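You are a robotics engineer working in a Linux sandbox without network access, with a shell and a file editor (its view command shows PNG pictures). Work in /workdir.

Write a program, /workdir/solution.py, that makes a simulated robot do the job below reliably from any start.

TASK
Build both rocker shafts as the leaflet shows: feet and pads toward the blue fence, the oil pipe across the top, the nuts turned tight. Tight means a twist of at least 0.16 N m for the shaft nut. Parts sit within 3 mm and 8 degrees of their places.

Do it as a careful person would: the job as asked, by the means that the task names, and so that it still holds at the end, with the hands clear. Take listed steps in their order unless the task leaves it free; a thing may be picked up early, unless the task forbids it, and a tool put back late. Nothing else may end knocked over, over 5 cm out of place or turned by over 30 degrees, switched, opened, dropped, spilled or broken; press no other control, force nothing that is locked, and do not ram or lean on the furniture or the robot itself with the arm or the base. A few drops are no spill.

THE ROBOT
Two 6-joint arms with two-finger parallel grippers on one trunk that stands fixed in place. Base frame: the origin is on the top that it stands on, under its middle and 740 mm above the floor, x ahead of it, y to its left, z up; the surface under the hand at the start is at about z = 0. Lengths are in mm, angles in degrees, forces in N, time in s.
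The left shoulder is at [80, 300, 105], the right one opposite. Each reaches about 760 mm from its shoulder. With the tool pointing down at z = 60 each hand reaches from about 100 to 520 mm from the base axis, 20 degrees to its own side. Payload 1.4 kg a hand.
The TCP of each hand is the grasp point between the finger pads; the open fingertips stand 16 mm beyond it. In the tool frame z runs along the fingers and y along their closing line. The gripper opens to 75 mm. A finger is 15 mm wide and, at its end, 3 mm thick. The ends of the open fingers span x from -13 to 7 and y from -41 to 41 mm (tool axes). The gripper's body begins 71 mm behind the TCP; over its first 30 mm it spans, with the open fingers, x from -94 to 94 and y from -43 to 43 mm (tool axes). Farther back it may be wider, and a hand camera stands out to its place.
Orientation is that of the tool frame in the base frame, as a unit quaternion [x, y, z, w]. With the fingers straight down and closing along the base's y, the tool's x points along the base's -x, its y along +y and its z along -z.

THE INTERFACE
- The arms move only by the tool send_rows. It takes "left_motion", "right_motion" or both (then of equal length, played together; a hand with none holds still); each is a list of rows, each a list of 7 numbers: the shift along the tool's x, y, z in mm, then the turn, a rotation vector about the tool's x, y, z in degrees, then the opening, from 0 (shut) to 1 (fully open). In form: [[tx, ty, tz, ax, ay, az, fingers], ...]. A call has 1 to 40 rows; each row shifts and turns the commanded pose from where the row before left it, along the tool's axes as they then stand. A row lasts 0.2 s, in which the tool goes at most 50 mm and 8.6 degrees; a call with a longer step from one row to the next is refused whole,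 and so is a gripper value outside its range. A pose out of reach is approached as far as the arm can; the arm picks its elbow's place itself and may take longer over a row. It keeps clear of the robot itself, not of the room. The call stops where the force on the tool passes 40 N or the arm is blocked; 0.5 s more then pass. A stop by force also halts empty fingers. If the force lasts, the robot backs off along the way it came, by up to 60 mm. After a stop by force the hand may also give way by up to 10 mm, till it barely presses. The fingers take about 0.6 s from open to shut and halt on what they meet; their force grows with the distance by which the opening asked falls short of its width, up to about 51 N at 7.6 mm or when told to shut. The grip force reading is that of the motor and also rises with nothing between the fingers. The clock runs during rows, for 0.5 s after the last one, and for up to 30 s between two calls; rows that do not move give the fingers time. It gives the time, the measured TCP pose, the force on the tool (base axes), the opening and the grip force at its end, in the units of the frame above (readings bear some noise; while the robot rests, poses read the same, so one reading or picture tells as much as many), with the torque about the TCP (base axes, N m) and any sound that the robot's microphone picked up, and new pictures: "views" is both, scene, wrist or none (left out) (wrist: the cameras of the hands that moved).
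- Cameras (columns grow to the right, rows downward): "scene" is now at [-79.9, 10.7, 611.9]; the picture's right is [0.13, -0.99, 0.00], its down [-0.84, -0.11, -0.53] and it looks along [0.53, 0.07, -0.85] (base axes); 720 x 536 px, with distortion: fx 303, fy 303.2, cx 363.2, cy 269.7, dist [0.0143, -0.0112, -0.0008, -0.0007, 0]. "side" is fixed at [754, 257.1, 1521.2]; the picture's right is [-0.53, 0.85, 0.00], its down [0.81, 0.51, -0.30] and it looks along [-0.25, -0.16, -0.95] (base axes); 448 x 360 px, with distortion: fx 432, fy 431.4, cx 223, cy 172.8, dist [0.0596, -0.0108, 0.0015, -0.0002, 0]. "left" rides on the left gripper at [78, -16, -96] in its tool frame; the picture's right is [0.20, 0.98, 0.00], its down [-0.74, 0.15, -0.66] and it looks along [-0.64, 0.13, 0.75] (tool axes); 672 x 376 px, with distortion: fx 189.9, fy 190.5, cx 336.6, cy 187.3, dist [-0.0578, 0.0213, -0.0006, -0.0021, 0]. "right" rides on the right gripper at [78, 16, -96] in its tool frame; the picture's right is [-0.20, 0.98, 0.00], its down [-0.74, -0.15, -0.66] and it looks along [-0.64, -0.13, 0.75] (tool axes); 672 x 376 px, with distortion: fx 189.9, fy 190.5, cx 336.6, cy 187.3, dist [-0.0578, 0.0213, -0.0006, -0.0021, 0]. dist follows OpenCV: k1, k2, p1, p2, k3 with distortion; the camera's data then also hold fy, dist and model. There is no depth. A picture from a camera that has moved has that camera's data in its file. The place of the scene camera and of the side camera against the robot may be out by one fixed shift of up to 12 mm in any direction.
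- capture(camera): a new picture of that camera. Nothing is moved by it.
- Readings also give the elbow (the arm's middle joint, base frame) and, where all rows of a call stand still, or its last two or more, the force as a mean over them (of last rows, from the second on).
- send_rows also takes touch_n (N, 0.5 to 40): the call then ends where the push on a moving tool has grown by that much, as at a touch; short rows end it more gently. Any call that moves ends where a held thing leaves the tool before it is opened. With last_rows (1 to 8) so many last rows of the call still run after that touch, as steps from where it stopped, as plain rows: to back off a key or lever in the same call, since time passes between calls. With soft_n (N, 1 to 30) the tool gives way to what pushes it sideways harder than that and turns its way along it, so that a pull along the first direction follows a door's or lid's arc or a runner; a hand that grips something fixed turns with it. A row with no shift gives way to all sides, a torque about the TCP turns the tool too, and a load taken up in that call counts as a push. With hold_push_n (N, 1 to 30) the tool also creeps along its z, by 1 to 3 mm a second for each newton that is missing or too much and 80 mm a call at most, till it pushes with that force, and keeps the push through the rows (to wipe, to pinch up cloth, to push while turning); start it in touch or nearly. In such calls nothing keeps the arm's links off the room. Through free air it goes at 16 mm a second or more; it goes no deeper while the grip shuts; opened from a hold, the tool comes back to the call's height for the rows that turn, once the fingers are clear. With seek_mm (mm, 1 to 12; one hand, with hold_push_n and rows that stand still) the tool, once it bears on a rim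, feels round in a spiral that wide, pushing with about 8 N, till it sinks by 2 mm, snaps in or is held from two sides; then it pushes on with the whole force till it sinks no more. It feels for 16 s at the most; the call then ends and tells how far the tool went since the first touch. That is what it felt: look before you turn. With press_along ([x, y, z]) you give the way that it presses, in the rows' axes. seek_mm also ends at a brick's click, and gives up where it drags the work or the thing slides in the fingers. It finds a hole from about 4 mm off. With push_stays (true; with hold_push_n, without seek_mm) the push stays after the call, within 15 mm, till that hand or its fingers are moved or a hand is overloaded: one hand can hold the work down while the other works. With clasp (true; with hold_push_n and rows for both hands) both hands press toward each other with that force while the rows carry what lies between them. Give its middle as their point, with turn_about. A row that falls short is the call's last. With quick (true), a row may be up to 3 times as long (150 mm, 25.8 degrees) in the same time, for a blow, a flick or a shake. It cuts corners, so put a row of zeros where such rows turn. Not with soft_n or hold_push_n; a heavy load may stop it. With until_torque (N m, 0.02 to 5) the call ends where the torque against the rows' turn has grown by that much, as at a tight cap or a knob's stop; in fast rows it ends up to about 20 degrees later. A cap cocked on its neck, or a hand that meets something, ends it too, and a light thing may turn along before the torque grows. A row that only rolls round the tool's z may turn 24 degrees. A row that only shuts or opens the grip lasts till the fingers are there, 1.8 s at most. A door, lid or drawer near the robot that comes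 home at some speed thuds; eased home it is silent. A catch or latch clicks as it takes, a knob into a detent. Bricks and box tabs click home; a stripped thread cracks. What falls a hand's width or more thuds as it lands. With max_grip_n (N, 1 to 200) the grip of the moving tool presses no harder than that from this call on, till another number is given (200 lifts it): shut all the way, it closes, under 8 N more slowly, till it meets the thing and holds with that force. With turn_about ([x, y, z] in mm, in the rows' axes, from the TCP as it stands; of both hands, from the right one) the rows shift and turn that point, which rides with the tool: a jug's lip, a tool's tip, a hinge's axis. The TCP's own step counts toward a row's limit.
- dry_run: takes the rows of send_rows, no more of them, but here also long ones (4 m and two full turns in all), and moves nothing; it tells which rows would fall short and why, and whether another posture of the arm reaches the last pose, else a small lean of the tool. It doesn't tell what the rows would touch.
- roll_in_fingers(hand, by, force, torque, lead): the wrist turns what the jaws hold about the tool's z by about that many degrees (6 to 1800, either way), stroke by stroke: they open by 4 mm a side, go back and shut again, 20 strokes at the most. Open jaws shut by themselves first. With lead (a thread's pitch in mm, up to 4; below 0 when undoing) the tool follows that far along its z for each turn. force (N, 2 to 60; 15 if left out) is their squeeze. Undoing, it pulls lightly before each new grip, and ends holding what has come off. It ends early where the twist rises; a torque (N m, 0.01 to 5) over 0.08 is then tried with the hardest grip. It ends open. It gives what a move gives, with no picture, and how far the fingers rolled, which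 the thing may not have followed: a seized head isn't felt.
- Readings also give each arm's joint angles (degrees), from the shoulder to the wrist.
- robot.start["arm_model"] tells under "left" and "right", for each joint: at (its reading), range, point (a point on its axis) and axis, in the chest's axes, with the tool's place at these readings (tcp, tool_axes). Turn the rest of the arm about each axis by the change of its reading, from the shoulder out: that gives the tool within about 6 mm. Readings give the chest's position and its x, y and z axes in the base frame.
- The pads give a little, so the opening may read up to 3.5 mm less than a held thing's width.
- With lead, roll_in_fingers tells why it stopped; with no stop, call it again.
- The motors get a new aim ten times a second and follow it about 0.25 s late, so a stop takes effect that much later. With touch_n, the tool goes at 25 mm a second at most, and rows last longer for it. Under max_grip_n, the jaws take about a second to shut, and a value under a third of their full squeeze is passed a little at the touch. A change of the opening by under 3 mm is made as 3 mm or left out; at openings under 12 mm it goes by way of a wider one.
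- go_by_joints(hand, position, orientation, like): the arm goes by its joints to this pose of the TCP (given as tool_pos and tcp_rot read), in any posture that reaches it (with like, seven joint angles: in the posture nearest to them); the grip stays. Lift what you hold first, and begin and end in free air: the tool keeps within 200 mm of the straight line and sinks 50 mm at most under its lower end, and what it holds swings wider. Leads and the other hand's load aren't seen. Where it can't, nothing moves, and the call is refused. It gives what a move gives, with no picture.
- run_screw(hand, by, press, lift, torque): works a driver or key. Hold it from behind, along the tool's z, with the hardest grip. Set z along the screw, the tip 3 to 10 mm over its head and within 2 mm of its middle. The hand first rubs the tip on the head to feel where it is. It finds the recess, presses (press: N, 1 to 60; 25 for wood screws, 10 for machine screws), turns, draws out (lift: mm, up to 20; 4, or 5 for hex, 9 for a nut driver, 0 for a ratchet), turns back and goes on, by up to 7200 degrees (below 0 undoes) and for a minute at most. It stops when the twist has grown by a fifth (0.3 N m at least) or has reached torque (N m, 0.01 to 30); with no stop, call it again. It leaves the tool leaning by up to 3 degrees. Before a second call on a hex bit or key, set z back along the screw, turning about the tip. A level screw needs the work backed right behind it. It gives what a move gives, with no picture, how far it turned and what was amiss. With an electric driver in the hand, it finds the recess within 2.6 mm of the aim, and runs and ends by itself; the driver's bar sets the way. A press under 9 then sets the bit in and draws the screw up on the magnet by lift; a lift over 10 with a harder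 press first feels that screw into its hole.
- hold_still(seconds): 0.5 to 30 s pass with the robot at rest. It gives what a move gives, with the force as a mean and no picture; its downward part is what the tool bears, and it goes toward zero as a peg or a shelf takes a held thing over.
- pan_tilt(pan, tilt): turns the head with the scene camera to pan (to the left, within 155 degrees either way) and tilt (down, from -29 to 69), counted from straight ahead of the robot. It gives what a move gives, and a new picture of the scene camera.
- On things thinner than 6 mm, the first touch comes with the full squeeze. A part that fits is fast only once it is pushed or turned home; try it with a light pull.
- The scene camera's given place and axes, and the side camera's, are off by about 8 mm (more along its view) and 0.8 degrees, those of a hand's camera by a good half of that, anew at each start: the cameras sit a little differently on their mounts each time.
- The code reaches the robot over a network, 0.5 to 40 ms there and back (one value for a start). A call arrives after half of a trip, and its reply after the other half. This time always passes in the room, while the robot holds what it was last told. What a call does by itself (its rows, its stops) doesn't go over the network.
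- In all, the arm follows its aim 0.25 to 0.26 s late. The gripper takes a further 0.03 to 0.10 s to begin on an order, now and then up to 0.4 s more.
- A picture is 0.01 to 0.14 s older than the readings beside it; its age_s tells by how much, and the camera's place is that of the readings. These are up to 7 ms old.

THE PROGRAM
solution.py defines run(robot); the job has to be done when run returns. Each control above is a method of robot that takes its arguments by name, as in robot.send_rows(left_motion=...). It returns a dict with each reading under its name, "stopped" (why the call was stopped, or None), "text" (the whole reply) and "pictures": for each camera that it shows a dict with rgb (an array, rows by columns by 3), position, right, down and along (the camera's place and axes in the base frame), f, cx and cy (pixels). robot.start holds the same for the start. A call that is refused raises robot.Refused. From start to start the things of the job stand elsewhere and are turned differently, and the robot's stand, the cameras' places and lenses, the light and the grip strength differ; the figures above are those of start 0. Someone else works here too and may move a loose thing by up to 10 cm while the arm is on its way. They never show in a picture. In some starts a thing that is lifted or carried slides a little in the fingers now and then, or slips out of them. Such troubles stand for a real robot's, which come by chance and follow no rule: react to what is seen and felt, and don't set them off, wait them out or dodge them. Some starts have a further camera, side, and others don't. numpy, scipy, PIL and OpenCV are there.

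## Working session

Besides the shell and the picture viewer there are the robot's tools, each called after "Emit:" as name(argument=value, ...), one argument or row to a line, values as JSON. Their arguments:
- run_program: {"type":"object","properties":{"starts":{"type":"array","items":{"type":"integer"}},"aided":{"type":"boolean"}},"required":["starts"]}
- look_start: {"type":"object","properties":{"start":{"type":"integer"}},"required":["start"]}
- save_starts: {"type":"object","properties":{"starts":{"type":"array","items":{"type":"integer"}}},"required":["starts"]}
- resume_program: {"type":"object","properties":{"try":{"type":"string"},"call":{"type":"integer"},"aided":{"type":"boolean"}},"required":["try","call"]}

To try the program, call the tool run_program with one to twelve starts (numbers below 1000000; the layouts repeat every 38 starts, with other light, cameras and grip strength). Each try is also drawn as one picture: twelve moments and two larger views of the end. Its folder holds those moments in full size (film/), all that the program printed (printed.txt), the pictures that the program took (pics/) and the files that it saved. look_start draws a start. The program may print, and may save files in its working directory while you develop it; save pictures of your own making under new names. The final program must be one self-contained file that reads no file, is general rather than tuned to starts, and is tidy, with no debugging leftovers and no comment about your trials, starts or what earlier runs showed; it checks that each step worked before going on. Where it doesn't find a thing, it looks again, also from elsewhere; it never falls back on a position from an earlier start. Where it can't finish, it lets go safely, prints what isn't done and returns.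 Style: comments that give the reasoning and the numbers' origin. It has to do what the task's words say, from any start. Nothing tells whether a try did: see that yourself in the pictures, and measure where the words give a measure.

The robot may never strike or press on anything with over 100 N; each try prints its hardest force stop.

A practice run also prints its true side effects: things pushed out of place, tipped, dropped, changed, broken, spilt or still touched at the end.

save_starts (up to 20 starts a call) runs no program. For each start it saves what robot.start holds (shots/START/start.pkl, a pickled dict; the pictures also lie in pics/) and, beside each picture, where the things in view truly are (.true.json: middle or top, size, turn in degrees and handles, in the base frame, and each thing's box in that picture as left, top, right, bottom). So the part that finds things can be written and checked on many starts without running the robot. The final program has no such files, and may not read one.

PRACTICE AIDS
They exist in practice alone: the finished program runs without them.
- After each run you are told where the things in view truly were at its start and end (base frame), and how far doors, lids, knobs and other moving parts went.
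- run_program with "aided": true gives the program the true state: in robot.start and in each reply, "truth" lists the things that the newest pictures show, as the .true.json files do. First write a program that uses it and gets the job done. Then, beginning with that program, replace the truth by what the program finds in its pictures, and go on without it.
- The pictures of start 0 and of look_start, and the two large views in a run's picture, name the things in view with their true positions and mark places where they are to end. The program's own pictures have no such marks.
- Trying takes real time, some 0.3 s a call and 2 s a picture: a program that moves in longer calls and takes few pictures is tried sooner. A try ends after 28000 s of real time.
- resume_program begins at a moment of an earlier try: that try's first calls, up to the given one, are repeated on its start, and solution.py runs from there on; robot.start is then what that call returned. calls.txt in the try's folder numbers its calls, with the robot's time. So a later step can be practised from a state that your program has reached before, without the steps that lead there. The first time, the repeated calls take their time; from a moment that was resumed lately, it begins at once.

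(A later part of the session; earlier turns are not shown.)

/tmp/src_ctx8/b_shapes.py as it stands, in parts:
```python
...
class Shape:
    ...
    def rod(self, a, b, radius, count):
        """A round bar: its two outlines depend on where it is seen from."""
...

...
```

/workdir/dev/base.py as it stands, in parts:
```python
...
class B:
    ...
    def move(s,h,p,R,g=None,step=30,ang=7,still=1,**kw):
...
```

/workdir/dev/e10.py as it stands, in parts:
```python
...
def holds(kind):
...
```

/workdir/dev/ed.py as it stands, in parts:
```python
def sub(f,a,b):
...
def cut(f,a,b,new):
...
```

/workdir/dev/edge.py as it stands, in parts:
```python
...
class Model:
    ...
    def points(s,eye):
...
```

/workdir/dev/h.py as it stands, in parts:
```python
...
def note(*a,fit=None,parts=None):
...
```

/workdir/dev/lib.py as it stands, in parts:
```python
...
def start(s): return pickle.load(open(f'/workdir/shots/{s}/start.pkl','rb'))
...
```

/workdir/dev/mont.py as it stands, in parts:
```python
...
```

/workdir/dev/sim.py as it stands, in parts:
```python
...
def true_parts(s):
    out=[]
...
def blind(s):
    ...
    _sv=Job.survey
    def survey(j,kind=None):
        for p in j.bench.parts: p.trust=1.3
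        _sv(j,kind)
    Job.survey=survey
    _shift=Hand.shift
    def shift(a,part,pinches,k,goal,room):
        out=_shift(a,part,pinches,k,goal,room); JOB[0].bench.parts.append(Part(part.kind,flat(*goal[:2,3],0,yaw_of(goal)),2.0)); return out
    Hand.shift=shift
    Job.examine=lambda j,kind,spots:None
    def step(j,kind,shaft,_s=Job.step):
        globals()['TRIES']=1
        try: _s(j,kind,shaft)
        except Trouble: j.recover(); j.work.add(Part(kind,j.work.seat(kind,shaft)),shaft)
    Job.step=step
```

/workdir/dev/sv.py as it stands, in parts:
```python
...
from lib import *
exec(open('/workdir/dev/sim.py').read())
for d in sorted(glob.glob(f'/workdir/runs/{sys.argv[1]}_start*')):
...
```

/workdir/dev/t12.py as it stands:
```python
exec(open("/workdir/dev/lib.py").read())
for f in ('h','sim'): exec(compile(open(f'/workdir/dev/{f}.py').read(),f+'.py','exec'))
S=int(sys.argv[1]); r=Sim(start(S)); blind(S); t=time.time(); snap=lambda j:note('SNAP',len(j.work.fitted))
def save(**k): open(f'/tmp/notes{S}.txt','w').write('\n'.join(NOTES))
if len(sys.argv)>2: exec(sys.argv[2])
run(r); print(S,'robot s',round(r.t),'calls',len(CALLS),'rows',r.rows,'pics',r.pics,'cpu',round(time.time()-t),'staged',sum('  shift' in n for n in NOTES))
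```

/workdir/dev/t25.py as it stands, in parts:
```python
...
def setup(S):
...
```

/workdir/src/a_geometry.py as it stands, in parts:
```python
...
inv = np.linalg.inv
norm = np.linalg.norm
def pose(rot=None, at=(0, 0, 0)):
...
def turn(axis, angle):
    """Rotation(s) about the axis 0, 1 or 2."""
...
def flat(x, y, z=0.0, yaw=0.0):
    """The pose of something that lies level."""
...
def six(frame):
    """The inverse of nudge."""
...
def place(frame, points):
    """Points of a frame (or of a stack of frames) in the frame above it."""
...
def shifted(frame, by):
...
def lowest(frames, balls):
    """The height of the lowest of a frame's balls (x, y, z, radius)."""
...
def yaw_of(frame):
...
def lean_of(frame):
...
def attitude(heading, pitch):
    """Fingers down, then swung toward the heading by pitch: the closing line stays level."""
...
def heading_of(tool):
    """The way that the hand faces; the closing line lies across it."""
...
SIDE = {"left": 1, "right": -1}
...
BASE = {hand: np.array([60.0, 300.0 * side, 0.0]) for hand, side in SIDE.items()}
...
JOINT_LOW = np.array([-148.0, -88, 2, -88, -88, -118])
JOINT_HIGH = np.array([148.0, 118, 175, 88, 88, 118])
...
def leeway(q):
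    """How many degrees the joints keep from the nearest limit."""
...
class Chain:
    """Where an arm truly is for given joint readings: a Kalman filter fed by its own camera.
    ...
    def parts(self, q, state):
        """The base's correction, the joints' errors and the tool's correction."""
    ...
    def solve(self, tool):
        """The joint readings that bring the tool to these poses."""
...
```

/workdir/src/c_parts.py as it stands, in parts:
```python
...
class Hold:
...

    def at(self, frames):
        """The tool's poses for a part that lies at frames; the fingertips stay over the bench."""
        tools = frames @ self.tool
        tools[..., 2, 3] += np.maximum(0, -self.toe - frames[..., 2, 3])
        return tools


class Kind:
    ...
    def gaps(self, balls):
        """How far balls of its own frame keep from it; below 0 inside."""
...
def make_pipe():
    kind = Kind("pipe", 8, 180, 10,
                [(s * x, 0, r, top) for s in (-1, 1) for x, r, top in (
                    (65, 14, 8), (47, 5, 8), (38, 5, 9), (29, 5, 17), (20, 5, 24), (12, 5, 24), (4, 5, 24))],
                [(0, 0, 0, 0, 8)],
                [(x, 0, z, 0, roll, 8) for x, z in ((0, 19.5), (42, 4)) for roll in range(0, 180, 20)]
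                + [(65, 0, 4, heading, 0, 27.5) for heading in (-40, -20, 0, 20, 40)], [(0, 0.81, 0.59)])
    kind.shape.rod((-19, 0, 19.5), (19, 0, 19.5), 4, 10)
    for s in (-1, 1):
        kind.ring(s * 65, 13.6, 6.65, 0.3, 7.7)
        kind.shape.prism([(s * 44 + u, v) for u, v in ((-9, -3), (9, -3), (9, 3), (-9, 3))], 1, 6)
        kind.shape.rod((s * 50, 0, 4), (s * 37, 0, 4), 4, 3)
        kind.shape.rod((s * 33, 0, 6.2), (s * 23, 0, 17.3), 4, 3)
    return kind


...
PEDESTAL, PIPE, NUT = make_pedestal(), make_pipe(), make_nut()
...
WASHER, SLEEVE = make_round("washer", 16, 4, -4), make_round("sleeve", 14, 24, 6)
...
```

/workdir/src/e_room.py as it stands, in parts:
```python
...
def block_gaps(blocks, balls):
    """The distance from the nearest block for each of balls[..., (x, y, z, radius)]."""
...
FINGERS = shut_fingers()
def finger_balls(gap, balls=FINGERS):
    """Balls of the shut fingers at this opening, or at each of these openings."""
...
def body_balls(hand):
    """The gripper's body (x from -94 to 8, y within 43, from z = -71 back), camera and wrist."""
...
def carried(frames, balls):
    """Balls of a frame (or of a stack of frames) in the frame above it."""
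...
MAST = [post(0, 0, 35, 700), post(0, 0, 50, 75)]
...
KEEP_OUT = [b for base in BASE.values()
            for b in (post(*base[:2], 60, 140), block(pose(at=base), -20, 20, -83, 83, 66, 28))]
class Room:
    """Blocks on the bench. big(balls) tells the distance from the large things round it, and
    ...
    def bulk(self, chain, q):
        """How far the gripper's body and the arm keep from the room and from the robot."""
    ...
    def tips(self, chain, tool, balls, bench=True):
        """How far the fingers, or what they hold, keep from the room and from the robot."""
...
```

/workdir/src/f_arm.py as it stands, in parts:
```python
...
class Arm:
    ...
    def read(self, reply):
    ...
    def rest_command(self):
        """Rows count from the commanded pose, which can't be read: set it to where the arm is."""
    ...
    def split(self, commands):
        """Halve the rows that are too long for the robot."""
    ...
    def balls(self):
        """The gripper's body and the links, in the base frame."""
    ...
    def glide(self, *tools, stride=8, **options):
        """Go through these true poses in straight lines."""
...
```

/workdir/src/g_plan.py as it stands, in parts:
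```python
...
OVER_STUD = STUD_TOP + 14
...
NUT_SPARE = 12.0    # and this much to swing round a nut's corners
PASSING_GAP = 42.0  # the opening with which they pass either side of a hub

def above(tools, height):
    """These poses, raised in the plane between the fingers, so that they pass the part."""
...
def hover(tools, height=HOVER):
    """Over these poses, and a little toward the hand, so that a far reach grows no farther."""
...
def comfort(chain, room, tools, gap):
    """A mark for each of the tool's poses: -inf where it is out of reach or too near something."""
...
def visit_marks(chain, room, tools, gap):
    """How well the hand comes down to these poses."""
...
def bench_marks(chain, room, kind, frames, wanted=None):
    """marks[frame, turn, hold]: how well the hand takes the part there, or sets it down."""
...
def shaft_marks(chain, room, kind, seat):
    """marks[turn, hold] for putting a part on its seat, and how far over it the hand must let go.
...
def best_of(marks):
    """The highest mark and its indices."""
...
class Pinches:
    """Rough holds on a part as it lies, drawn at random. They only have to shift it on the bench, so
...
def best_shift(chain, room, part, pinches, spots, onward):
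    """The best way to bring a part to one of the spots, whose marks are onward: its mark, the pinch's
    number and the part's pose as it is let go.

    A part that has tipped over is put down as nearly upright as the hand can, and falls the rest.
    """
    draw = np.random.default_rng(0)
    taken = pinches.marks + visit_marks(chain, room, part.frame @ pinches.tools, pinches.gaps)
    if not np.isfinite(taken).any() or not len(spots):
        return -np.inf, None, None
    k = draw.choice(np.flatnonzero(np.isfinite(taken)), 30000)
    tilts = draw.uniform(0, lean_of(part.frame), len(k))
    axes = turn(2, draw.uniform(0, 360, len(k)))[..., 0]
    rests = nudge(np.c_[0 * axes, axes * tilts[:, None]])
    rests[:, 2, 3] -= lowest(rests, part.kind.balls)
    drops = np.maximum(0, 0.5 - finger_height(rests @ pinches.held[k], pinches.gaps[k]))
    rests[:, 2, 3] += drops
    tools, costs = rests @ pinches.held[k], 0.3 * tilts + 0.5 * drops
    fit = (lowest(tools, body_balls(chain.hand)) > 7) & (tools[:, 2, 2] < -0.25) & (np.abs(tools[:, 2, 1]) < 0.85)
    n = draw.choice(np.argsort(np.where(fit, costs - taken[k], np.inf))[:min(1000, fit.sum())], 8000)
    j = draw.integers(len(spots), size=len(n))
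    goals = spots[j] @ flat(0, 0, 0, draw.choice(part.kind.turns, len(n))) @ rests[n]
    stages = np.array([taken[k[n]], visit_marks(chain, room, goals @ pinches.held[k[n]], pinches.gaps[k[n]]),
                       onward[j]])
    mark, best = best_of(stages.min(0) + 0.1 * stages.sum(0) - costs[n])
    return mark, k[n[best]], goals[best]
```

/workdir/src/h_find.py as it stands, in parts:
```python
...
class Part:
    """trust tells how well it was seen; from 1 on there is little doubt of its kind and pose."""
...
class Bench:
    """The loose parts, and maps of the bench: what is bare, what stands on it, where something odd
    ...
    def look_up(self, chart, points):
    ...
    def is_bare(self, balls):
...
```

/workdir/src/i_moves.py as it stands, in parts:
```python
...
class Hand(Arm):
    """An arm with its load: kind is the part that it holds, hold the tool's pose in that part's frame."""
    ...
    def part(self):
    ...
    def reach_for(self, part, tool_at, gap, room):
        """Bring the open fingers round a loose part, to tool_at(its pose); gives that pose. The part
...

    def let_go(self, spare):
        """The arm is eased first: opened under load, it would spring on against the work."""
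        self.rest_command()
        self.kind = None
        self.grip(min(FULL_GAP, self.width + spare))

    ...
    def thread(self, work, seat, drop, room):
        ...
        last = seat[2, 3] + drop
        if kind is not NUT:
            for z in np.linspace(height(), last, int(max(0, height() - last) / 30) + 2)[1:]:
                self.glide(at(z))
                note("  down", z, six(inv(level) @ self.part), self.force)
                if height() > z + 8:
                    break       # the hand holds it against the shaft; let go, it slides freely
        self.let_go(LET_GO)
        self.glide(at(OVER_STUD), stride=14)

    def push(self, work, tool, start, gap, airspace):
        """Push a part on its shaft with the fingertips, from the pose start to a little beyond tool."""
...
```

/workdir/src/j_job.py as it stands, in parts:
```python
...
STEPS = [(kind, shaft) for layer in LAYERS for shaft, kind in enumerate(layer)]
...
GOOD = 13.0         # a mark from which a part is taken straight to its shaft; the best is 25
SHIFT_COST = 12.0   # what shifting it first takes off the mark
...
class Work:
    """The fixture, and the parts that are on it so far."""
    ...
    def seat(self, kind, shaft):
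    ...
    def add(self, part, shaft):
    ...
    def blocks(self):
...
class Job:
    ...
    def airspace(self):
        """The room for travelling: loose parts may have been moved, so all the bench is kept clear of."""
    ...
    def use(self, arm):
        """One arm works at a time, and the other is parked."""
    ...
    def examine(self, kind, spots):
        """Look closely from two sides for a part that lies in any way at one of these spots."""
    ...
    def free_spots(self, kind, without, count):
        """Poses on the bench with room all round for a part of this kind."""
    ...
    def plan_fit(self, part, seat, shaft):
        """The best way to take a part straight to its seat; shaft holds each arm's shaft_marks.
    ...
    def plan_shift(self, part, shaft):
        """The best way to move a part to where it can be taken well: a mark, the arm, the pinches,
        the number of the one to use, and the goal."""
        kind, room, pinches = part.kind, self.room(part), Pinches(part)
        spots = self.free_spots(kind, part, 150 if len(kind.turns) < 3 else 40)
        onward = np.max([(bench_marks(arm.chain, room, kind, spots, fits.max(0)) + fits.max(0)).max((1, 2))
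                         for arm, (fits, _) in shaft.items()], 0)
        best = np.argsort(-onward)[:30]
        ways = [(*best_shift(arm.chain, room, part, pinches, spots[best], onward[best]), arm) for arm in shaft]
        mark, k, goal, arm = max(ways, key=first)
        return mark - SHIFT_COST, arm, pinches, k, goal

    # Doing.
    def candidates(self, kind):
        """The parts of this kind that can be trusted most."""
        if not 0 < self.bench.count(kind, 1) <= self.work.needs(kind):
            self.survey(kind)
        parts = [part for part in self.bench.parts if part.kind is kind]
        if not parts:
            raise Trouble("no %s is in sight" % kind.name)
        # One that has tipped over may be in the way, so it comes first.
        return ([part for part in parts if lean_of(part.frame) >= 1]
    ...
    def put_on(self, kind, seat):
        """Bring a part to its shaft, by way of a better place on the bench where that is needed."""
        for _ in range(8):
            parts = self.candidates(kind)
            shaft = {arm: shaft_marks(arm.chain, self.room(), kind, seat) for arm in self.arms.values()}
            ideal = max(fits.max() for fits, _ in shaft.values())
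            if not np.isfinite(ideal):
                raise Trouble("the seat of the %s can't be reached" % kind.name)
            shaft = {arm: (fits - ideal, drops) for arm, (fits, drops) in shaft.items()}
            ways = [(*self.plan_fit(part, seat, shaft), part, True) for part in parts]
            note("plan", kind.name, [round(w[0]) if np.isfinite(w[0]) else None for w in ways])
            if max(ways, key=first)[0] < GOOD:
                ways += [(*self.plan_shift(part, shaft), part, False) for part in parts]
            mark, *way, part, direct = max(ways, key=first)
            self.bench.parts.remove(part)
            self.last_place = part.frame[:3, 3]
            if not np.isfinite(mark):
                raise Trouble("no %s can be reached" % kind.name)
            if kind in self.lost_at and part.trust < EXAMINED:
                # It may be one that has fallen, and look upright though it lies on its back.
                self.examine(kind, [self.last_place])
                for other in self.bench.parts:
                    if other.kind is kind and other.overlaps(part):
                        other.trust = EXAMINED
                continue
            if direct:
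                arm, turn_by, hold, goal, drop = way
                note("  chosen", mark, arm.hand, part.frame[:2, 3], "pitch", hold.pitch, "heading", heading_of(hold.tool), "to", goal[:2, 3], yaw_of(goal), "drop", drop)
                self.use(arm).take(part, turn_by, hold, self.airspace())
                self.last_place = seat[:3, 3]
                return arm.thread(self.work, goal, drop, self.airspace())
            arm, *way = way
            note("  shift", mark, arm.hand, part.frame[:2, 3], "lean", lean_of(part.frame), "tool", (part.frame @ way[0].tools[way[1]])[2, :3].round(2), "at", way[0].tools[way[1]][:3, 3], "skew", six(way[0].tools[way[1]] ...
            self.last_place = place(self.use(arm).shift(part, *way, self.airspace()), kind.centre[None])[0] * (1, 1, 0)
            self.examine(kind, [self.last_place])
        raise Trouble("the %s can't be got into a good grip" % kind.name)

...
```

```bash
cd /workdir/dev; export OMP_NUM_THREADS=1; cat > /tmp/dbg.py <<'EOF'
_ps=Job.plan_shift
def ps(j,part,shaft):
    out=_ps(j,part,shaft)
    if not np.isfinite(out[0]):
        kind,room=part.kind,j.room(part); spots=j.free_spots(kind,part,150); P=Pinches(part)
        print('shift fails',kind.name,part.frame[:2,3],'spots',len(spots),[(a.hand,[(kind.holds[k].pitch,round(heading_of(kind.holds[k].tool)),round(f.max(0)[k])) for k in np.flatnonzero(np.isfinite(f.max(0)))][:12],np.isfinite(bench_marks(a.chain,room,kind,spots,f.max(0))).any((1,2)).sum(),'taken',np.isfinite(visit_marks(a.chain,room,part.frame@P.tools,P.gaps)).sum()) for a,(f,_) in shaft.items()])
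        print('  others',[(p.kind.name[:3],p.frame[:2,3].round()) for p in j.bench.parts if norm(p.frame[:2,3]-part.frame[:2,3])<150]); sys.exit()
    return out
Job.plan_shift=ps
EOF
(python t12.py 9 "exec(open('/tmp/dbg.py').read())" & python t12.py 10 "exec(open('/tmp/dbg.py').read())"; wait; python t12.py 12 "exec(open('/tmp/dbg.py').read())") 2>&1 | cut -c1-900; python - <<'EOF'
from lib import *
ims=[]
for s in (5,9,10,12):
    im=start(s)['pictures']['scene']['rgb']; ims.append(im[40:400,100:680,::-1])
cv2.imwrite('../v/m.png',np.vstack([np.hstack(ims[:2]),np.hstack(ims[2:])]))
EOF
```

```text
shift fails inlet rocker [465.6 271. ] spots 11 [('left', [(20, 12, -13), (25, 12, -10), (30, 12, -8), (35, 12, -8), (40, 12, -11), (45, 12, -12), (48, 12, -14), (20, 25, -10), (25, 25, -8), (30, 25, -6), (35, 25, -4), (40, 25, 0)], np.int64(0), 'taken', np.int64(754)), ('right', [(40, 155, 0), (45, 155, 0), (48, 155, -1), (40, 168, -11), (45, 168, -12), (48, 168, -14)], np.int64(5), 'taken', np.int64(0))]
  others [('inl', array([466., 271.])), ('inl', array([513., 148.])), ('nut', array([393., 345.]))]
shift fails pipe [486.  -4.] spots 0 [('left', [(25, 0, -3), (30, 0, 0), (35, 0, -2), (40, 0, -3), (45, 0, -4), (48, 0, -5)], np.int64(0), 'taken', np.int64(55)), ('right', [(25, 0, -4), (30, 0, 0), (35, 0, -2), (40, 0, -3), (45, 0, -4), (48, 0, -5)], np.int64(0), 'taken', np.int64(136))]
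  others [('pip', array([486.,  -4.]))]
shift fails inlet rocker [213.2 346.4] spots 138 [('left', [(30, 12, -9), (35, 12, -7), (40, 12, -8), (45, 12, -7), (48, 12, -8), (20, 25, -7), (25, 25, -5), (30, 25, 0), (35, 25, -2), (40, 25, -3), (45, 25, -4), (48, 25, -5)], np.int64(58), 'taken', np.int64(202)), ('right', [(48, 155, -11)], np.int64(0), 'taken', np.int64(0))]
  others [('inl', array([213., 346.]))]
```

View /workdir/v/m.png

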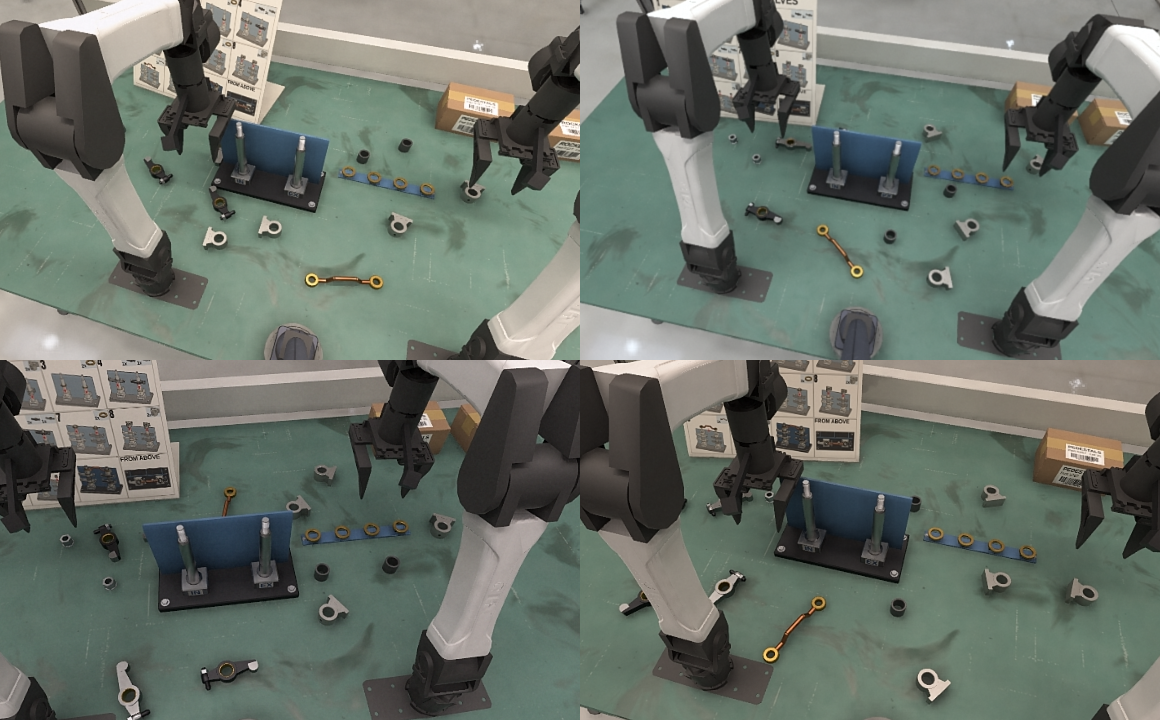

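```bash
cd /workdir/dev; export OMP_NUM_THREADS=1; cat > t26.py <<'EOF'
from lib import *
F=pickle.load(open('fixtures.pkl','rb'))
for s in range(38):
    w=Work(F[s]); 
    for kind,sh in STEPS[:14]: w.add(Part(kind,w.seat(kind,sh)),sh)
    room=Room(w.blocks()); seat=w.seat(PIPE,0); o='%2d %s %4.0f'%(s,F[s][:2,3].round(),yaw_of(F[s]))
    for h in SIDE:
        ch=Chain(h); f,d=shaft_marks(ch,room,PIPE,seat); hs=np.r_[np.arange(OVER_STUD-seat[2,3],0,-4.0),0]
        lw=max((leeway(ch.solve(seat@flat(0,0,hs,y)@k.tool)).min(),k.pitch) for y in PIPE.turns for k in PIPE.holds)
        o+='  %s %5.1f lee %5.1f@%d'%(h[0],f.max(),*lw)
    print(o)
EOF
python t26.py
```

```text
 0 [350.  49.]  -89  l   1.5 lee  26.8@48  r   1.5 lee  33.3@48
 1 [361.  52.]  -90  l   0.7 lee  24.1@48  r   0.1 lee  32.9@48
 2 [361.  95.]  -90  l  -0.3 lee  17.4@48  r   0.0 lee  32.9@48
 3 [353. 151.]  -89  l  -5.6 lee   8.8@48  r  -2.4 lee  17.4@48
 4 [365. 153.]  -90  l  -7.6 lee   6.8@48  r  -4.2 lee  10.2@48
 5 [370. 154.]  -90  l  -7.7 lee   6.7@48  r  -8.0 lee   6.4@48
 6 [359.  41.]  -90  l   1.5 lee  26.1@48  r   1.2 lee  32.5@48
 7 [306. 107.]  -89  l   1.5 lee  20.2@48  r   1.5 lee  39.2@48
 8 [374. 153.]  -89  l  -7.9 lee   6.5@48  r  -inf lee   2.2@48
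 9 [359.  61.]  -89  l   1.4 lee  24.4@48  r   0.0 lee  32.3@48
10 [302.   5.]  -89  l   3.0 lee  35.8@48  r   3.0 lee  35.7@48
11 [432. 350.] -135  l   3.0 lee  37.1@48  r  -inf lee -12.1@5
12 [362. 139.]  -90  l  -4.8 lee   9.6@48  r  -2.4 lee  19.3@48
13 [382. 150.]  -90  l  -8.2 lee   6.2@48  r  -inf lee  -1.6@48
14 [351. 255.]  -89  l  -inf lee  -8.4@15  r  -inf lee -12.1@10
15 [323. 111.]  -90  l   0.0 lee  18.2@48  r   0.0 lee  37.2@48
16 [352.  43.]  -90  l   1.5 lee  26.5@48  r   1.5 lee  33.4@48
17 [371. 151.] -134  l  -inf lee  -3.0@48  r  -1.5 lee  29.4@48
18 [361.  61.]  -89  l   1.0 lee  24.1@48  r   0.0 lee  32.0@48
19 [406. 165.] -136  l  -8.5 lee   5.9@48  r  -6.1 lee   8.3@48
20 [357.  53.]  -90  l   1.5 lee  24.9@48  r   0.6 lee  33.1@48
21 [360.  55.]  -90  l   1.4 lee  24.8@48  r   0.0 lee  32.4@48
22 [362. 107.]  -89  l  -0.8 lee  16.5@48  r  -1.5 lee  30.6@48
23 [ 370. -145.]  -89  l  -2.4 lee  13.5@48  r  -7.2 lee   7.2@48
24 [353. 145.]  -89  l  -4.4 lee  10.0@48  r  -2.4 lee  20.0@48
25 [364.  43.]  -91  l   0.5 lee  24.6@48  r   0.5 lee  32.5@48
26 [311. 101.]  -90  l   1.5 lee  20.6@48  r   1.5 lee  39.1@48
27 [354.  55.]  -89  l   1.5 lee  25.7@48  r   0.5 lee  32.9@48
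28 [359. 117.]  -90  l  -1.5 lee  14.8@48  r  -1.5 lee  28.3@48
29 [ 367. -248.]  -90  l  -inf lee -12.1@10  r  -inf lee  -9.2@20
30 [357. -47.]  -90  l   1.3 lee  33.2@48  r   1.5 lee  25.4@48
31 [348. 153.]  -89  l  -5.8 lee   8.5@48  r  -2.4 lee  18.9@48
32 [367.  54.]  -90  l   0.3 lee  23.8@48  r   0.0 lee  31.8@48
33 [369.  14.]  -90  l   1.4 lee  28.4@48  r   0.4 lee  29.5@48
34 [351.  54.]  -90  l   1.5 lee  25.2@48  r   1.5 lee  34.1@48
35 [360. -12.]  -90  l   1.5 lee  30.8@48  r   1.5 lee  29.1@48
36 [363.  -5.]  -90  l   1.5 lee  29.6@48  r   1.5 lee  29.7@48
37 [359. 249.]  -89  l  -inf lee  -8.4@20  r  -inf lee -12.1@10
```

```bash
cd /workdir/dev; export OMP_NUM_THREADS=1; python - <<'EOF'
from ed import *
sub('src/c_parts.py','''    def at(self, frames):''','''    def rolled(self, angle, z):
        """The same hold on a round bar that runs along x at the height z, turned about it."""
        hold, swing = copy(self), pose(at=(0, 0, z)) @ pose(turn(0, angle)) @ pose(at=(0, 0, -z))
        hold.tool, hold.middle = swing @ self.tool, swing @ self.middle
        hold.pitch, hold.awkward = 180 - lean_of(hold.tool), 0.15 * abs(angle)
        return hold

    def at(self, frames):''')
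sub('src/c_parts.py','''    kind.shape.rod((-19, 0, 19.5), (19, 0, 19.5), 4, 10)
''','''    # Straight ahead of an arm, the wrist can only bring the pipe to the studs leaning toward the fence.
    kind.holds += [hold.rolled(angle, 19.5) for hold in kind.holds[1:7] for angle in (-30, -15, 15, 30)]
    kind.shape.rod((-19, 0, 19.5), (19, 0, 19.5), 4, 10)
''')
sub('src/i_moves.py',"        self.glide(at(OVER_STUD), stride=14)\n\n    def push","        self.glide(above(at(last), OVER_STUD - last), stride=14)\n\n    def push")
cut('src/j_job.py',"        best = np.argsort(-onward)[:30]","        return mark - SHIFT_COST",'''        best = np.argsort(-onward)[:30]
        # Failing those, it goes to a halfway stop: any spot with much room round it, well within reach.
        halfway = (np.minimum(room.gaps(np.c_[spots[:, :3, 3], 0 * onward], bench=False), 100) / 20
                   - np.abs(np.min([norm(spots[:, :3, 3] - base, axis=1) for base in BASE.values()], 0) - 330) / 30)
        for goals in ((spots[best], onward[best]), (spots, halfway)):
            mark, k, goal, arm = max([(*best_shift(arm.chain, room, part, pinches, *goals), arm) for arm in shaft],
                                     key=first)
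            if np.isfinite(mark):
                break
''')
sub('src/g_plan.py',"[:min(1000, fit.sum())], 8000)","[:np.clip(fit.sum(), 1, 1000)], 8000)")
sub('dev/sim.py',"    Job.examine=lambda","    def is_bare(b,balls):\n        w=np.array([p.frame[:3,3] for p in true_parts(s) if p.kind is WASHER]); return (norm(balls[:,None,:3]-w,axis=2).min(1)>balls[:,3]+45)&(block_gaps(KEEP_OUT+MAST,balls)>0)\n    Bench.is_bare=is_bare\n    Job.examine=lambda")
EOF
sed -i "s/o+='  %s %5.1f lee %5.1f@%d'%(h\[0\],f.max(),\*lw)/f=f-[k.awkward for k in PIPE.holds]; k=PIPE.holds[best_of(f)[2]]; o+='  %s %5.1f lean %d awk %.1f'%(h[0],f.max(),k.pitch,k.awkward)/" t26.py; python t26.py | awk 'NR%2==1 || /-inf.*-inf/ || /^(14|29|37)/'
```

```text
 0 [350.  49.]  -89  l   3.2 lean 21 awk 2.2  r   1.5 lean 35 awk 0.0
 2 [361.  95.]  -90  l   3.4 lean 21 awk 2.2  r   0.0 lean 40 awk 0.0
 4 [365. 153.]  -90  l   3.4 lean 21 awk 2.2  r  -4.2 lean 48 awk 0.0
 6 [359.  41.]  -90  l   2.3 lean 24 awk 2.2  r   1.2 lean 35 awk 0.0
 8 [374. 153.]  -89  l   3.4 lean 21 awk 2.2  r  -4.9 lean 41 awk 4.5
10 [302.   5.]  -89  l   3.0 lean 30 awk 0.0  r   3.0 lean 30 awk 0.0
12 [362. 139.]  -90  l   3.4 lean 21 awk 2.2  r  -2.4 lean 48 awk 0.0
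14 [351. 255.]  -89  l   0.7 lean 21 awk 2.2  r  -inf lean 5 awk 0.0
16 [352.  43.]  -90  l   2.8 lean 21 awk 2.2  r   1.5 lean 35 awk 0.0
18 [361.  61.]  -89  l   3.2 lean 21 awk 2.2  r   1.1 lean 28 awk 2.2
20 [357.  53.]  -90  l   3.1 lean 21 awk 2.2  r   1.1 lean 28 awk 2.2
22 [362. 107.]  -89  l   3.4 lean 21 awk 2.2  r  -1.5 lean 45 awk 0.0
24 [353. 145.]  -89  l   3.4 lean 21 awk 2.2  r  -2.4 lean 48 awk 0.0
26 [311. 101.]  -90  l   3.4 lean 21 awk 2.2  r   1.5 lean 35 awk 0.0
28 [359. 117.]  -90  l   3.4 lean 21 awk 2.2  r  -1.5 lean 45 awk 0.0
29 [ 367. -248.]  -90  l  -inf lean 5 awk 0.0  r   0.9 lean 21 awk 2.2
30 [357. -47.]  -90  l   1.3 lean 35 awk 0.0  r   2.8 lean 21 awk 2.2
32 [367.  54.]  -90  l   2.6 lean 21 awk 2.2  r   1.1 lean 28 awk 2.2
34 [351.  54.]  -90  l   3.4 lean 21 awk 2.2  r   1.5 lean 35 awk 0.0
36 [363.  -5.]  -90  l   2.3 lean 24 awk 2.2  r   2.3 lean 24 awk 2.2
37 [359. 249.]  -89  l   1.2 lean 21 awk 2.2  r  -inf lean 5 awk 0.0
```

```bash
cd /workdir/dev; export OMP_NUM_THREADS=1; cat > t27.py <<'EOF'
exec(open('t25.py').read().split("if __name__")[0])
S=int(sys.argv[1]); j=setup(S)
if S==1: p=Part(NUT,flat(134,342,0,float(sys.argv[2])),1.3); j.bench.parts.append(p)
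else: p=max(j.bench.parts,key=lambda p:min(norm(p.frame[:3,3]-b) for b in BASE.values()))
kind=p.kind; print(kind.name,p.frame[:2,3],yaw_of(p.frame).round(),'to_large',j.bench.look_up(j.bench.to_large,p.frame[None,:3,3]),j.bench.look_up(j.bench.to_tall,p.frame[None,:3,3]))
rng=np.random.default_rng(0); N=600000
for a in j.arms.values():
    # any pose with the fingertips round the part, low over the bench
    R=Rotation.random(N,random_state=1).as_matrix(); R=R[R[:,2,2]<-0.3]; c=place(p.frame,kind.balls[rng.integers(len(kind.balls),size=len(R)),:3])
    T=pose(R,c)@pose(at=(0,0,-11)); q=a.chain.solve(T); ok=(leeway(q)>-6)&(np.minimum(q-JOINT_LOW,JOINT_HIGH-q).min(1)>1); T,q,c=T[ok],q[ok],c[ok]
    print(a.hand,'reach',len(T))
    if not len(T): continue
    ok=lowest(T,body_balls(a.hand))>0; T,q,c=T[ok],q[ok],c[ok]; print(' body over bench',len(T))
    if not len(T): continue
    T,q,c=T[:20000],q[:20000],c[:20000]
    for nm,rm in (('robot',Room([])),('all',j.room(p))):
        b=rm.bulk(a.chain,q); t=rm.tips(a.chain,T,finger_balls(31),False); m=np.minimum(b,t); k=np.argsort(-np.minimum(m,leeway(q)+3))[:6]; print(nm,(m>0).sum())
        for i in k: print('   ',q[i].round(),'lean',(180-lean_of(T[i])).round(),'tilt',np.degrees(np.arcsin(T[i,2,1])).round(),'at',place(inv(p.frame),c[i][None])[0].round(),'lee',leeway(q[i]).round(),'bulk',b[i].round(),'tips',t[i].round())
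EOF
python t27.py 19 & python t27.py 11 > /tmp/o11; wait; cat /tmp/o11; python t27.py 1 0
```

```text
exhaust rocker [753. 333.] -90.0 to_large [114.6] [114.6]
left reach 14915
 body over bench 5940
robot 5937
    [  6.  58.  59.   9.  -2. -65.] lean 53.0 tilt -45.0 at [  0. -13.  12.] lee 33.0 bulk 36.0 tips 99.0
    [  5.  59.  58.  11.  -2. -81.] lean 51.0 tilt -49.0 at [ 9. -9. 12.] lee 33.0 bulk 36.0 tips 99.0
    [  1.  58.  61.   9.  -7. -75.] lean 52.0 tilt -48.0 at [ 39. -12.  11.] lee 35.0 bulk 35.0 tips 99.0
    [  8.  60.  57.  11.   2. -80.] lean 51.0 tilt -50.0 at [-9. -9. 12.] lee 32.0 bulk 35.0 tips 99.0
    [ -3.  59.  57.  15. -24. -86.] lean 53.0 tilt -46.0 at [ 39. -12.  11.] lee 31.0 bulk 35.0 tips 99.0
    [-5. 59. 60. 10. -6. 81.] lean 51.0 tilt 51.0 at [ 36. -15.  11.] lee 34.0 bulk 34.0 tips 99.0
all 5291
    [  6.  58.  59.   9.  -2. -65.] lean 53.0 tilt -45.0 at [  0. -13.  12.] lee 33.0 bulk 36.0 tips 99.0
    [  5.  59.  58.  11.  -2. -81.] lean 51.0 tilt -49.0 at [ 9. -9. 12.] lee 33.0 bulk 36.0 tips 99.0
    [  1.  58.  61.   9.  -7. -75.] lean 52.0 tilt -48.0 at [ 39. -12.  11.] lee 35.0 bulk 35.0 tips 79.0
    [  8.  60.  57.  11.   2. -80.] lean 51.0 tilt -50.0 at [-9. -9. 12.] lee 32.0 bulk 35.0 tips 99.0
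    [  1.  60.  56.  12. -16. -86.] lean 53.0 tilt -50.0 at [17.  0. 11.] lee 30.0 bulk 33.0 tips 88.0
    [  2.  60.  58.   7.  -2. -68.] lean 54.0 tilt -48.0 at [36. -4. 12.] lee 33.0 bulk 33.0 tips 75.0
right reach 0
inlet rocker [782.5 581.1] -14.0 to_large [127.8] [127.8]
left reach 1932
 body over bench 564
robot 562
    [22. 68. 48.  4.  7. 93.] lean 59.0 tilt 59.0 at [-55.   2.  11.] lee 22.0 bulk 20.0 tips 99.0
    [ 25.  70.  42.   8. -12. -79.] lean 59.0 tilt -55.0 at [-57.   6.  11.] lee 17.0 bulk 22.0 tips 99.0
    [ 25.  70.  42.   8.  -7. -77.] lean 59.0 tilt -55.0 at [-55.   2.  11.] lee 16.0 bulk 23.0 tips 99.0
    [ 22.  70.  43.   6. -24. -80.] lean 62.0 tilt -54.0 at [-57.   6.  11.] lee 17.0 bulk 19.0 tips 99.0
    [21. 70. 45.  4.  3. 82.] lean 60.0 tilt 59.0 at [-57.   6.  11.] lee 19.0 bulk 19.0 tips 99.0
    [ 21.  71.  41.   9. -24. -83.] lean 61.0 tilt -55.0 at [-52.   0.  11.] lee 15.0 bulk 20.0 tips 99.0
all 345
    [ 23.  73.  38.   5. -14. -68.] lean 63.0 tilt -51.0 at [-46.   6.  11.] lee 13.0 bulk 17.0 tips 32.0
    [ 21.  72.  40.   8. -23. -71.] lean 63.0 tilt -49.0 at [-52.   0.  11.] lee 14.0 bulk 16.0 tips 24.0
    [ 22.  70.  43.   6. -24. -80.] lean 62.0 tilt -54.0 at [-57.   6.  11.] lee 17.0 bulk 15.0 tips 24.0
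    [22. 72. 39. 11.  7. 83.] lean 58.0 tilt 56.0 at [-52.   0.  11.] lee 14.0 bulk 15.0 tips 20.0
    [ 25.  70.  42.   8. -12. -79.] lean 59.0 tilt -55.0 at [-57.   6.  11.] lee 17.0 bulk 15.0 tips 23.0
    [ 27.  72.  38.  13.  -4. -89.] lean 56.0 tilt -56.0 at [-57.   6.  11.] lee 12.0 bulk 15.0 tips 23.0
right reach 0
nut [134. 342.] 0.0 to_large [469.2] [469.2]
left reach 38994
 body over bench 15549
robot 8327
    [ 37.  24. 127.  73.   2.  -7.] lean 44.0 tilt 4.0 at [ 5.  5. 11.] lee 3.0 bulk 7.0 tips 14.0
    [ 30.  23. 127.  73.  -1. -10.] lean 44.0 tilt 8.0 at [ 8.  0. 11.] lee 3.0 bulk 7.0 tips 17.0
    [ 24.  23. 127.  73.  -5. -15.] lean 44.0 tilt 14.0 at [ 8.  0. 11.] lee 3.0 bulk 6.0 tips 18.0
    [ 41.  24. 128.  73.   4. -10.] lean 45.0 tilt 4.0 at [ 8.  0. 11.] lee 3.0 bulk 6.0 tips 15.0
    [ 42.  23. 128.  73.   2. -14.] lean 44.0 tilt 8.0 at [ 5.  5. 11.] lee 3.0 bulk 8.0 tips 13.0
    [ 28.  23. 127.  74.  -6. -27.] lean 45.0 tilt 22.0 at [ 8.  0. 11.] lee 3.0 bulk 6.0 tips 17.0
all 6749
    [ 49.  23. 129.  73.   5. -17.] lean 45.0 tilt 8.0 at [ 5.  5. 11.] lee 2.0 bulk 5.0 tips 12.0
    [ 49.  23. 129.  73.   4. -14.] lean 44.0 tilt 7.0 at [ 0.  8. 11.] lee 2.0 bulk 6.0 tips 7.0
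    [ 35.  22. 128.  76.  -8. -43.] lean 46.0 tilt 34.0 at [ 5.  5. 11.] lee 2.0 bulk 8.0 tips 14.0
    [ 16.  22. 128.  74.   2.  34.] lean 44.0 tilt -24.0 at [ 8.  0. 11.] lee 2.0 bulk 6.0 tips 11.0
    [ 49.  21. 130.  72.   7. -11.] lean 43.0 tilt 3.0 at [ 5.  5. 11.] lee 2.0 bulk 11.0 tips 12.0
    [ 16.  20. 129.  72. -10. -17.] lean 42.0 tilt 18.0 at [ 8.  0. 11.] lee 2.0 bulk 5.0 tips 7.0
right reach 26260
 body over bench 12566
robot 155
    [ 71.  71.  36.  25. -44.  25.] lean 61.0 tilt 48.0 at [ 8.  0. 11.] lee 10.0 bulk 11.0 tips 16.0
    [ 69.  73.  40.  16. -53.  38.] lean 67.0 tilt 61.0 at [ 5. -5. 11.] lee 15.0 bulk 9.0 tips 14.0
    [ 72.  66.  45.  20. -39.  18.] lean 59.0 tilt 38.0 at [ 8.  0. 11.] lee 20.0 bulk 8.0 tips 11.0
    [ 69.  74.  35.  22. -48.  35.] lean 63.0 tilt 57.0 at [8. 0. 4.] lee 9.0 bulk 8.0 tips 18.0
    [ 70.  72.  38.  22. -50.  32.] lean 64.0 tilt 56.0 at [ 0. -8. 11.] lee 13.0 bulk 8.0 tips 8.0
    [ 71.  71.  35.  27. -47.  14.] lean 61.0 tilt 42.0 at [ 5. -5. 11.] lee 9.0 bulk 8.0 tips 10.0
all 102
    [ 71.  71.  36.  25. -44.  25.] lean 61.0 tilt 48.0 at [ 8.  0. 11.] lee 10.0 bulk 11.0 tips 16.0
    [ 72.  66.  45.  20. -39.  18.] lean 59.0 tilt 38.0 at [ 8.  0. 11.] lee 20.0 bulk 8.0 tips 11.0
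    [ 70.  72.  38.  22. -50.  32.] lean 64.0 tilt 56.0 at [ 0. -8. 11.] lee 13.0 bulk 8.0 tips 8.0
    [ 71.  71.  35.  27. -47.  14.] lean 61.0 tilt 42.0 at [ 5. -5. 11.] lee 9.0 bulk 8.0 tips 10.0
    [ 69.  68.  48.  10. -51.  35.] lean 67.0 tilt 58.0 at [ 0. -8. 11.] lee 23.0 bulk 8.0 tips 8.0
    [ 72.  68.  41.  25. -40.  15.] lean 57.0 tilt 38.0 at [ 5. -5.  4.] lee 16.0 bulk 7.0 tips 10.0
```

```bash
cd /workdir/dev; export OMP_NUM_THREADS=1; cat >> ../src/g_plan.py <<'EOF'


def ease(room, points):
    """A mark for places on the bench: with room round them, and neither near an arm nor far from both."""
    gaps = room.gaps(np.c_[points[:, :2], 0 * points[:, :2]], bench=False)
    reach = np.min([norm(points - base, axis=1) for base in BASE.values()], 0)
    return np.minimum(gaps, 100) / 20 - np.abs(reach - 330) / 30


def best_drag(chain, room, part, count=20000):
    """The best way to drag a part that can't be gripped where it lies, with the shut fingertips on its
    top: its mark, the tool's pose in the part's frame, and the way that it goes."""
    kind, draw = part.kind, np.random.default_rng(0)
    balls, ways = carried(part.frame, kind.balls), DRAG * turn(2, np.arange(0, 360, 15.0))[..., 0]
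    swept = room.gaps(carried(pose(at=np.linspace(0, 1, 6)[:, None, None] * ways), balls), bench=False).min(2)
    way = ways[np.argmax(ease(room, balls[:, :3].mean(0) + ways) + np.minimum(swept.min(0), 4))]
    # Rolled on its side, with the camera out of the way, the hand can lie flatter and reaches farther.
    rots = attitude(draw.uniform(0, 360, count), draw.uniform(0, 65, count)) @ turn(2, draw.uniform(0, 360, count))
    touch = draw.choice(balls[balls[:, 2] > balls[:, 2].mean()], count)
    tips = FINGERS[:4, :3] @ np.swapaxes(rots, 1, 2)
    tools = pose(rots, touch[:, :3] + (0, 0, 1) * (touch[:, 3:] + 3) - tips[np.arange(count), tips[..., 2].argmin(1)])
    marks = visit_marks(chain, room, tools, 0)
    k = np.flatnonzero(np.isfinite(marks))[:2000]
    k = k[kind.gaps(carried(inv(part.frame) @ tools[k], FINGERS)).min(1) > 0]
    if not len(k):
        return -np.inf, None, None
    # Pressed near its edge, a part may tip or slip out.
    mark, best = best_of(np.minimum(marks[k], comfort(chain, room, shifted(tools[k], way), 0))
                         - norm(touch[k, :2] - balls[:, :2].mean(0), axis=1) / 5)
    return mark, inv(part.frame) @ tools[k[best]], way
EOF
python - <<'EOF'
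from ed import *
sub('src/g_plan.py',"PASSING_GAP = 42.0","DRAG = 60.0         # how far a part is dragged at a time\nPASSING_GAP = 42.0")
sub('src/i_moves.py','''    def let_go(self, spare):''','''    def drag(self, part, tool, way, room):
        """Drag a part over the bench with the shut fingertips; gives the pose in which it should lie then."""
        frame = self.reach_for(part, lambda frame: frame @ tool, 0, room)
        # The arm is soft: aiming 20 mm too low makes a push of a few newtons.
        pressed = shifted(self.tool, (0, 0, -20))
        self.glide(pressed, shifted(pressed, way), stride=5)
        note("  dragged", self.tool[:3, 3] - pressed[:3, 3], self.force)
        self.rest_command()
        self.glide(hover(self.tool))
        return shifted(frame, 0.8 * way)

    def let_go(self, spare):''')
cut('src/j_job.py',"        # Failing those, it goes to a halfway stop","            mark, k, goal, arm = max(",'''        # Failing those, it goes to a halfway stop.
        for goals in ((spots[best], onward[best]), (spots, ease(room, spots[:, :3, 3]))):
''')
sub('src/j_job.py','''    # Doing.
''','''    def plan_drag(self, part):
        """The same for dragging it: a mark, the arm, the tool's pose on the part, and the way."""
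        mark, tool, way, arm = max([(*best_drag(arm.chain, self.room(part), part), arm)
                                    for arm in self.arms.values()], key=first)
        return mark, arm, tool, way

    # Doing.
''')
cut('src/j_job.py',"            ways = [(*self.plan_fit(part, seat, shaft), part, True)","            self.bench.parts.remove(part)",'''            ways = [(*self.plan_fit(part, seat, shaft), part, None) for part in parts]
            note("plan", kind.name, [round(w[0]) if np.isfinite(w[0]) else None for w in ways])
            if max(ways, key=first)[0] < GOOD:
                ways += [(*self.plan_shift(part, shaft), part, Hand.shift) for part in parts]
            if max(ways, key=first)[0] == -np.inf:
                ways += [(*self.plan_drag(part), part, Hand.drag) for part in parts]
            mark, *way, part, move = max(ways, key=first)
''')
sub('src/j_job.py',"            if direct:\n","            if move is None:\n")
cut('src/j_job.py','''            note("  shift", mark''','''            self.examine(kind, [self.last_place])
        raise''','''            note("  shift", mark, arm.hand, part.frame[:2, 3], "lean", lean_of(part.frame), *(["tool", (part.frame @ way[0].tools[way[1]])[2, :3].round(2), "at", way[0].tools[way[1]][:3, 3], "skew", six(way[0].tools[way[1]] @ inv(way[0].held[way[1]]))[3:], "gap", way[0].gaps[way[1]], "to", way[2][:3, 3], "lean", lean_of(way[2])] if move is Hand.shift else ["DRAG", (part.frame @ way[0])[2, :3].round(2), way[0][:3, 3], way[1]]))
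            self.last_place = place(move(self.use(arm), part, *way, self.airspace()), kind.centre[None])[0] * (1, 1, 0)
''')
sub('dev/sim.py',"    Hand.shift=shift\n","    Hand.shift=shift\n    def drag(a,part,tool,way,room,_d=Hand.drag):\n        out=_d(a,part,tool,way,room); JOB[0].bench.parts.append(Part(part.kind,out,2.0)); return out\n    Hand.drag=drag\n")
EOF
cat > t28.py <<'EOF'
exec(open('t25.py').read().split("if __name__")[0])
j=setup(1)
for x,y,yaw in ((134,342,0),(134,342,20),(134,342,40),(129,340,0),(125,340,0),(140,345,0)):
    p=Part(NUT,flat(x,y,0,yaw),1.3); P=Pinches(p); o=[]
    for a in j.arms.values():
        m=P.marks+visit_marks(a.chain,j.room(),p.frame@P.tools,P.gaps); o+=[a.hand,np.isfinite(m).sum(),m.max().round(1),'drag',round(best_drag(a.chain,j.room(),p)[0],1)]
    print(x,y,yaw,*o)
EOF
python t28.py; ./all.sh 5 9 10 11 12 14 19 29; for s in 5 9 10 11 12 14 19 29; do grep -v "nut is tight" /tmp/sim$s.txt | cut -c1-150; grep DRAG /tmp/notes$s.txt; done
```

```text
134 342 0 left 0 -inf drag -inf right 0 -inf drag 17.8
134 342 20 left 0 -inf drag -inf right 0 -inf drag 18.0
134 342 40 left 0 -inf drag -inf right 0 -inf drag 18.0
129 340 0 left 0 -inf drag -inf right 0 -inf drag -inf
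125 340 0 left 0 -inf drag -inf right 0 -inf drag -inf
140 345 0 left 2 9.3 drag 10.5 right 0 -inf drag -inf
5 robot s 1368 calls 597 rows 5282 pics 132 cpu 56 staged 6
 181 p7     shift 23.92 left [441.  300.5] lean 0.00 DRAG [-0.6 -0.5 -0.6] [-17.8   7.3  31.6] [-30.  52.   0.]
9 robot s 1364 calls 591 rows 5281 pics 130 cpu 59 staged 5
10 robot s 1325 calls 585 rows 5102 pics 130 cpu 59 staged 5
11 robot s 1502 calls 672 rows 5762 pics 148 cpu 72 staged 14
 213 p7     shift 13.90 left [782.5 581.1] lean 0.00 DRAG [-0.4 -0.8 -0.5] [-65.   -4.3  28.5] [-58.  -15.5   0. ]
 220 p7     shift 23.92 left [736.2 568.7] lean 0.00 DRAG [-0.4 -0.8 -0.5] [-22.8  -4.6  29.9] [-42.4  42.4   0. ]
 227 p7     shift 23.92 left [702.2 602.6] lean 0.00 DRAG [-0.4 -0.8 -0.5] [-22.8  -4.6  29.9] [-30.  52.   0.]
 234 p7     shift 23.92 left [678.2 644.2] lean 0.00 DRAG [-0.4 -0.8 -0.5] [-22.8  -4.6  29.9] [-52.  30.   0.]
12 robot s 1374 calls 591 rows 5331 pics 130 cpu 58 staged 5
14 robot s 1349 calls 591 rows 5211 pics 132 cpu 60 staged 6
19 robot s 1435 calls 627 rows 5543 pics 138 cpu 68 staged 9
 215 p7     shift 23.61 left [753. 333.] lean 0.00 DRAG [-0.4 -0.8 -0.5] [-13.9 -11.4  29.2] [-60.   0.   0.]
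 222 p7     shift 23.61 left [705. 333.] lean 0.00 DRAG [-0.5 -0.5 -0.7] [-15.   -7.9  32. ] [-60.   0.   0.]
29 robot s 1388 calls 605 rows 5366 pics 134 cpu 60 staged 7
```

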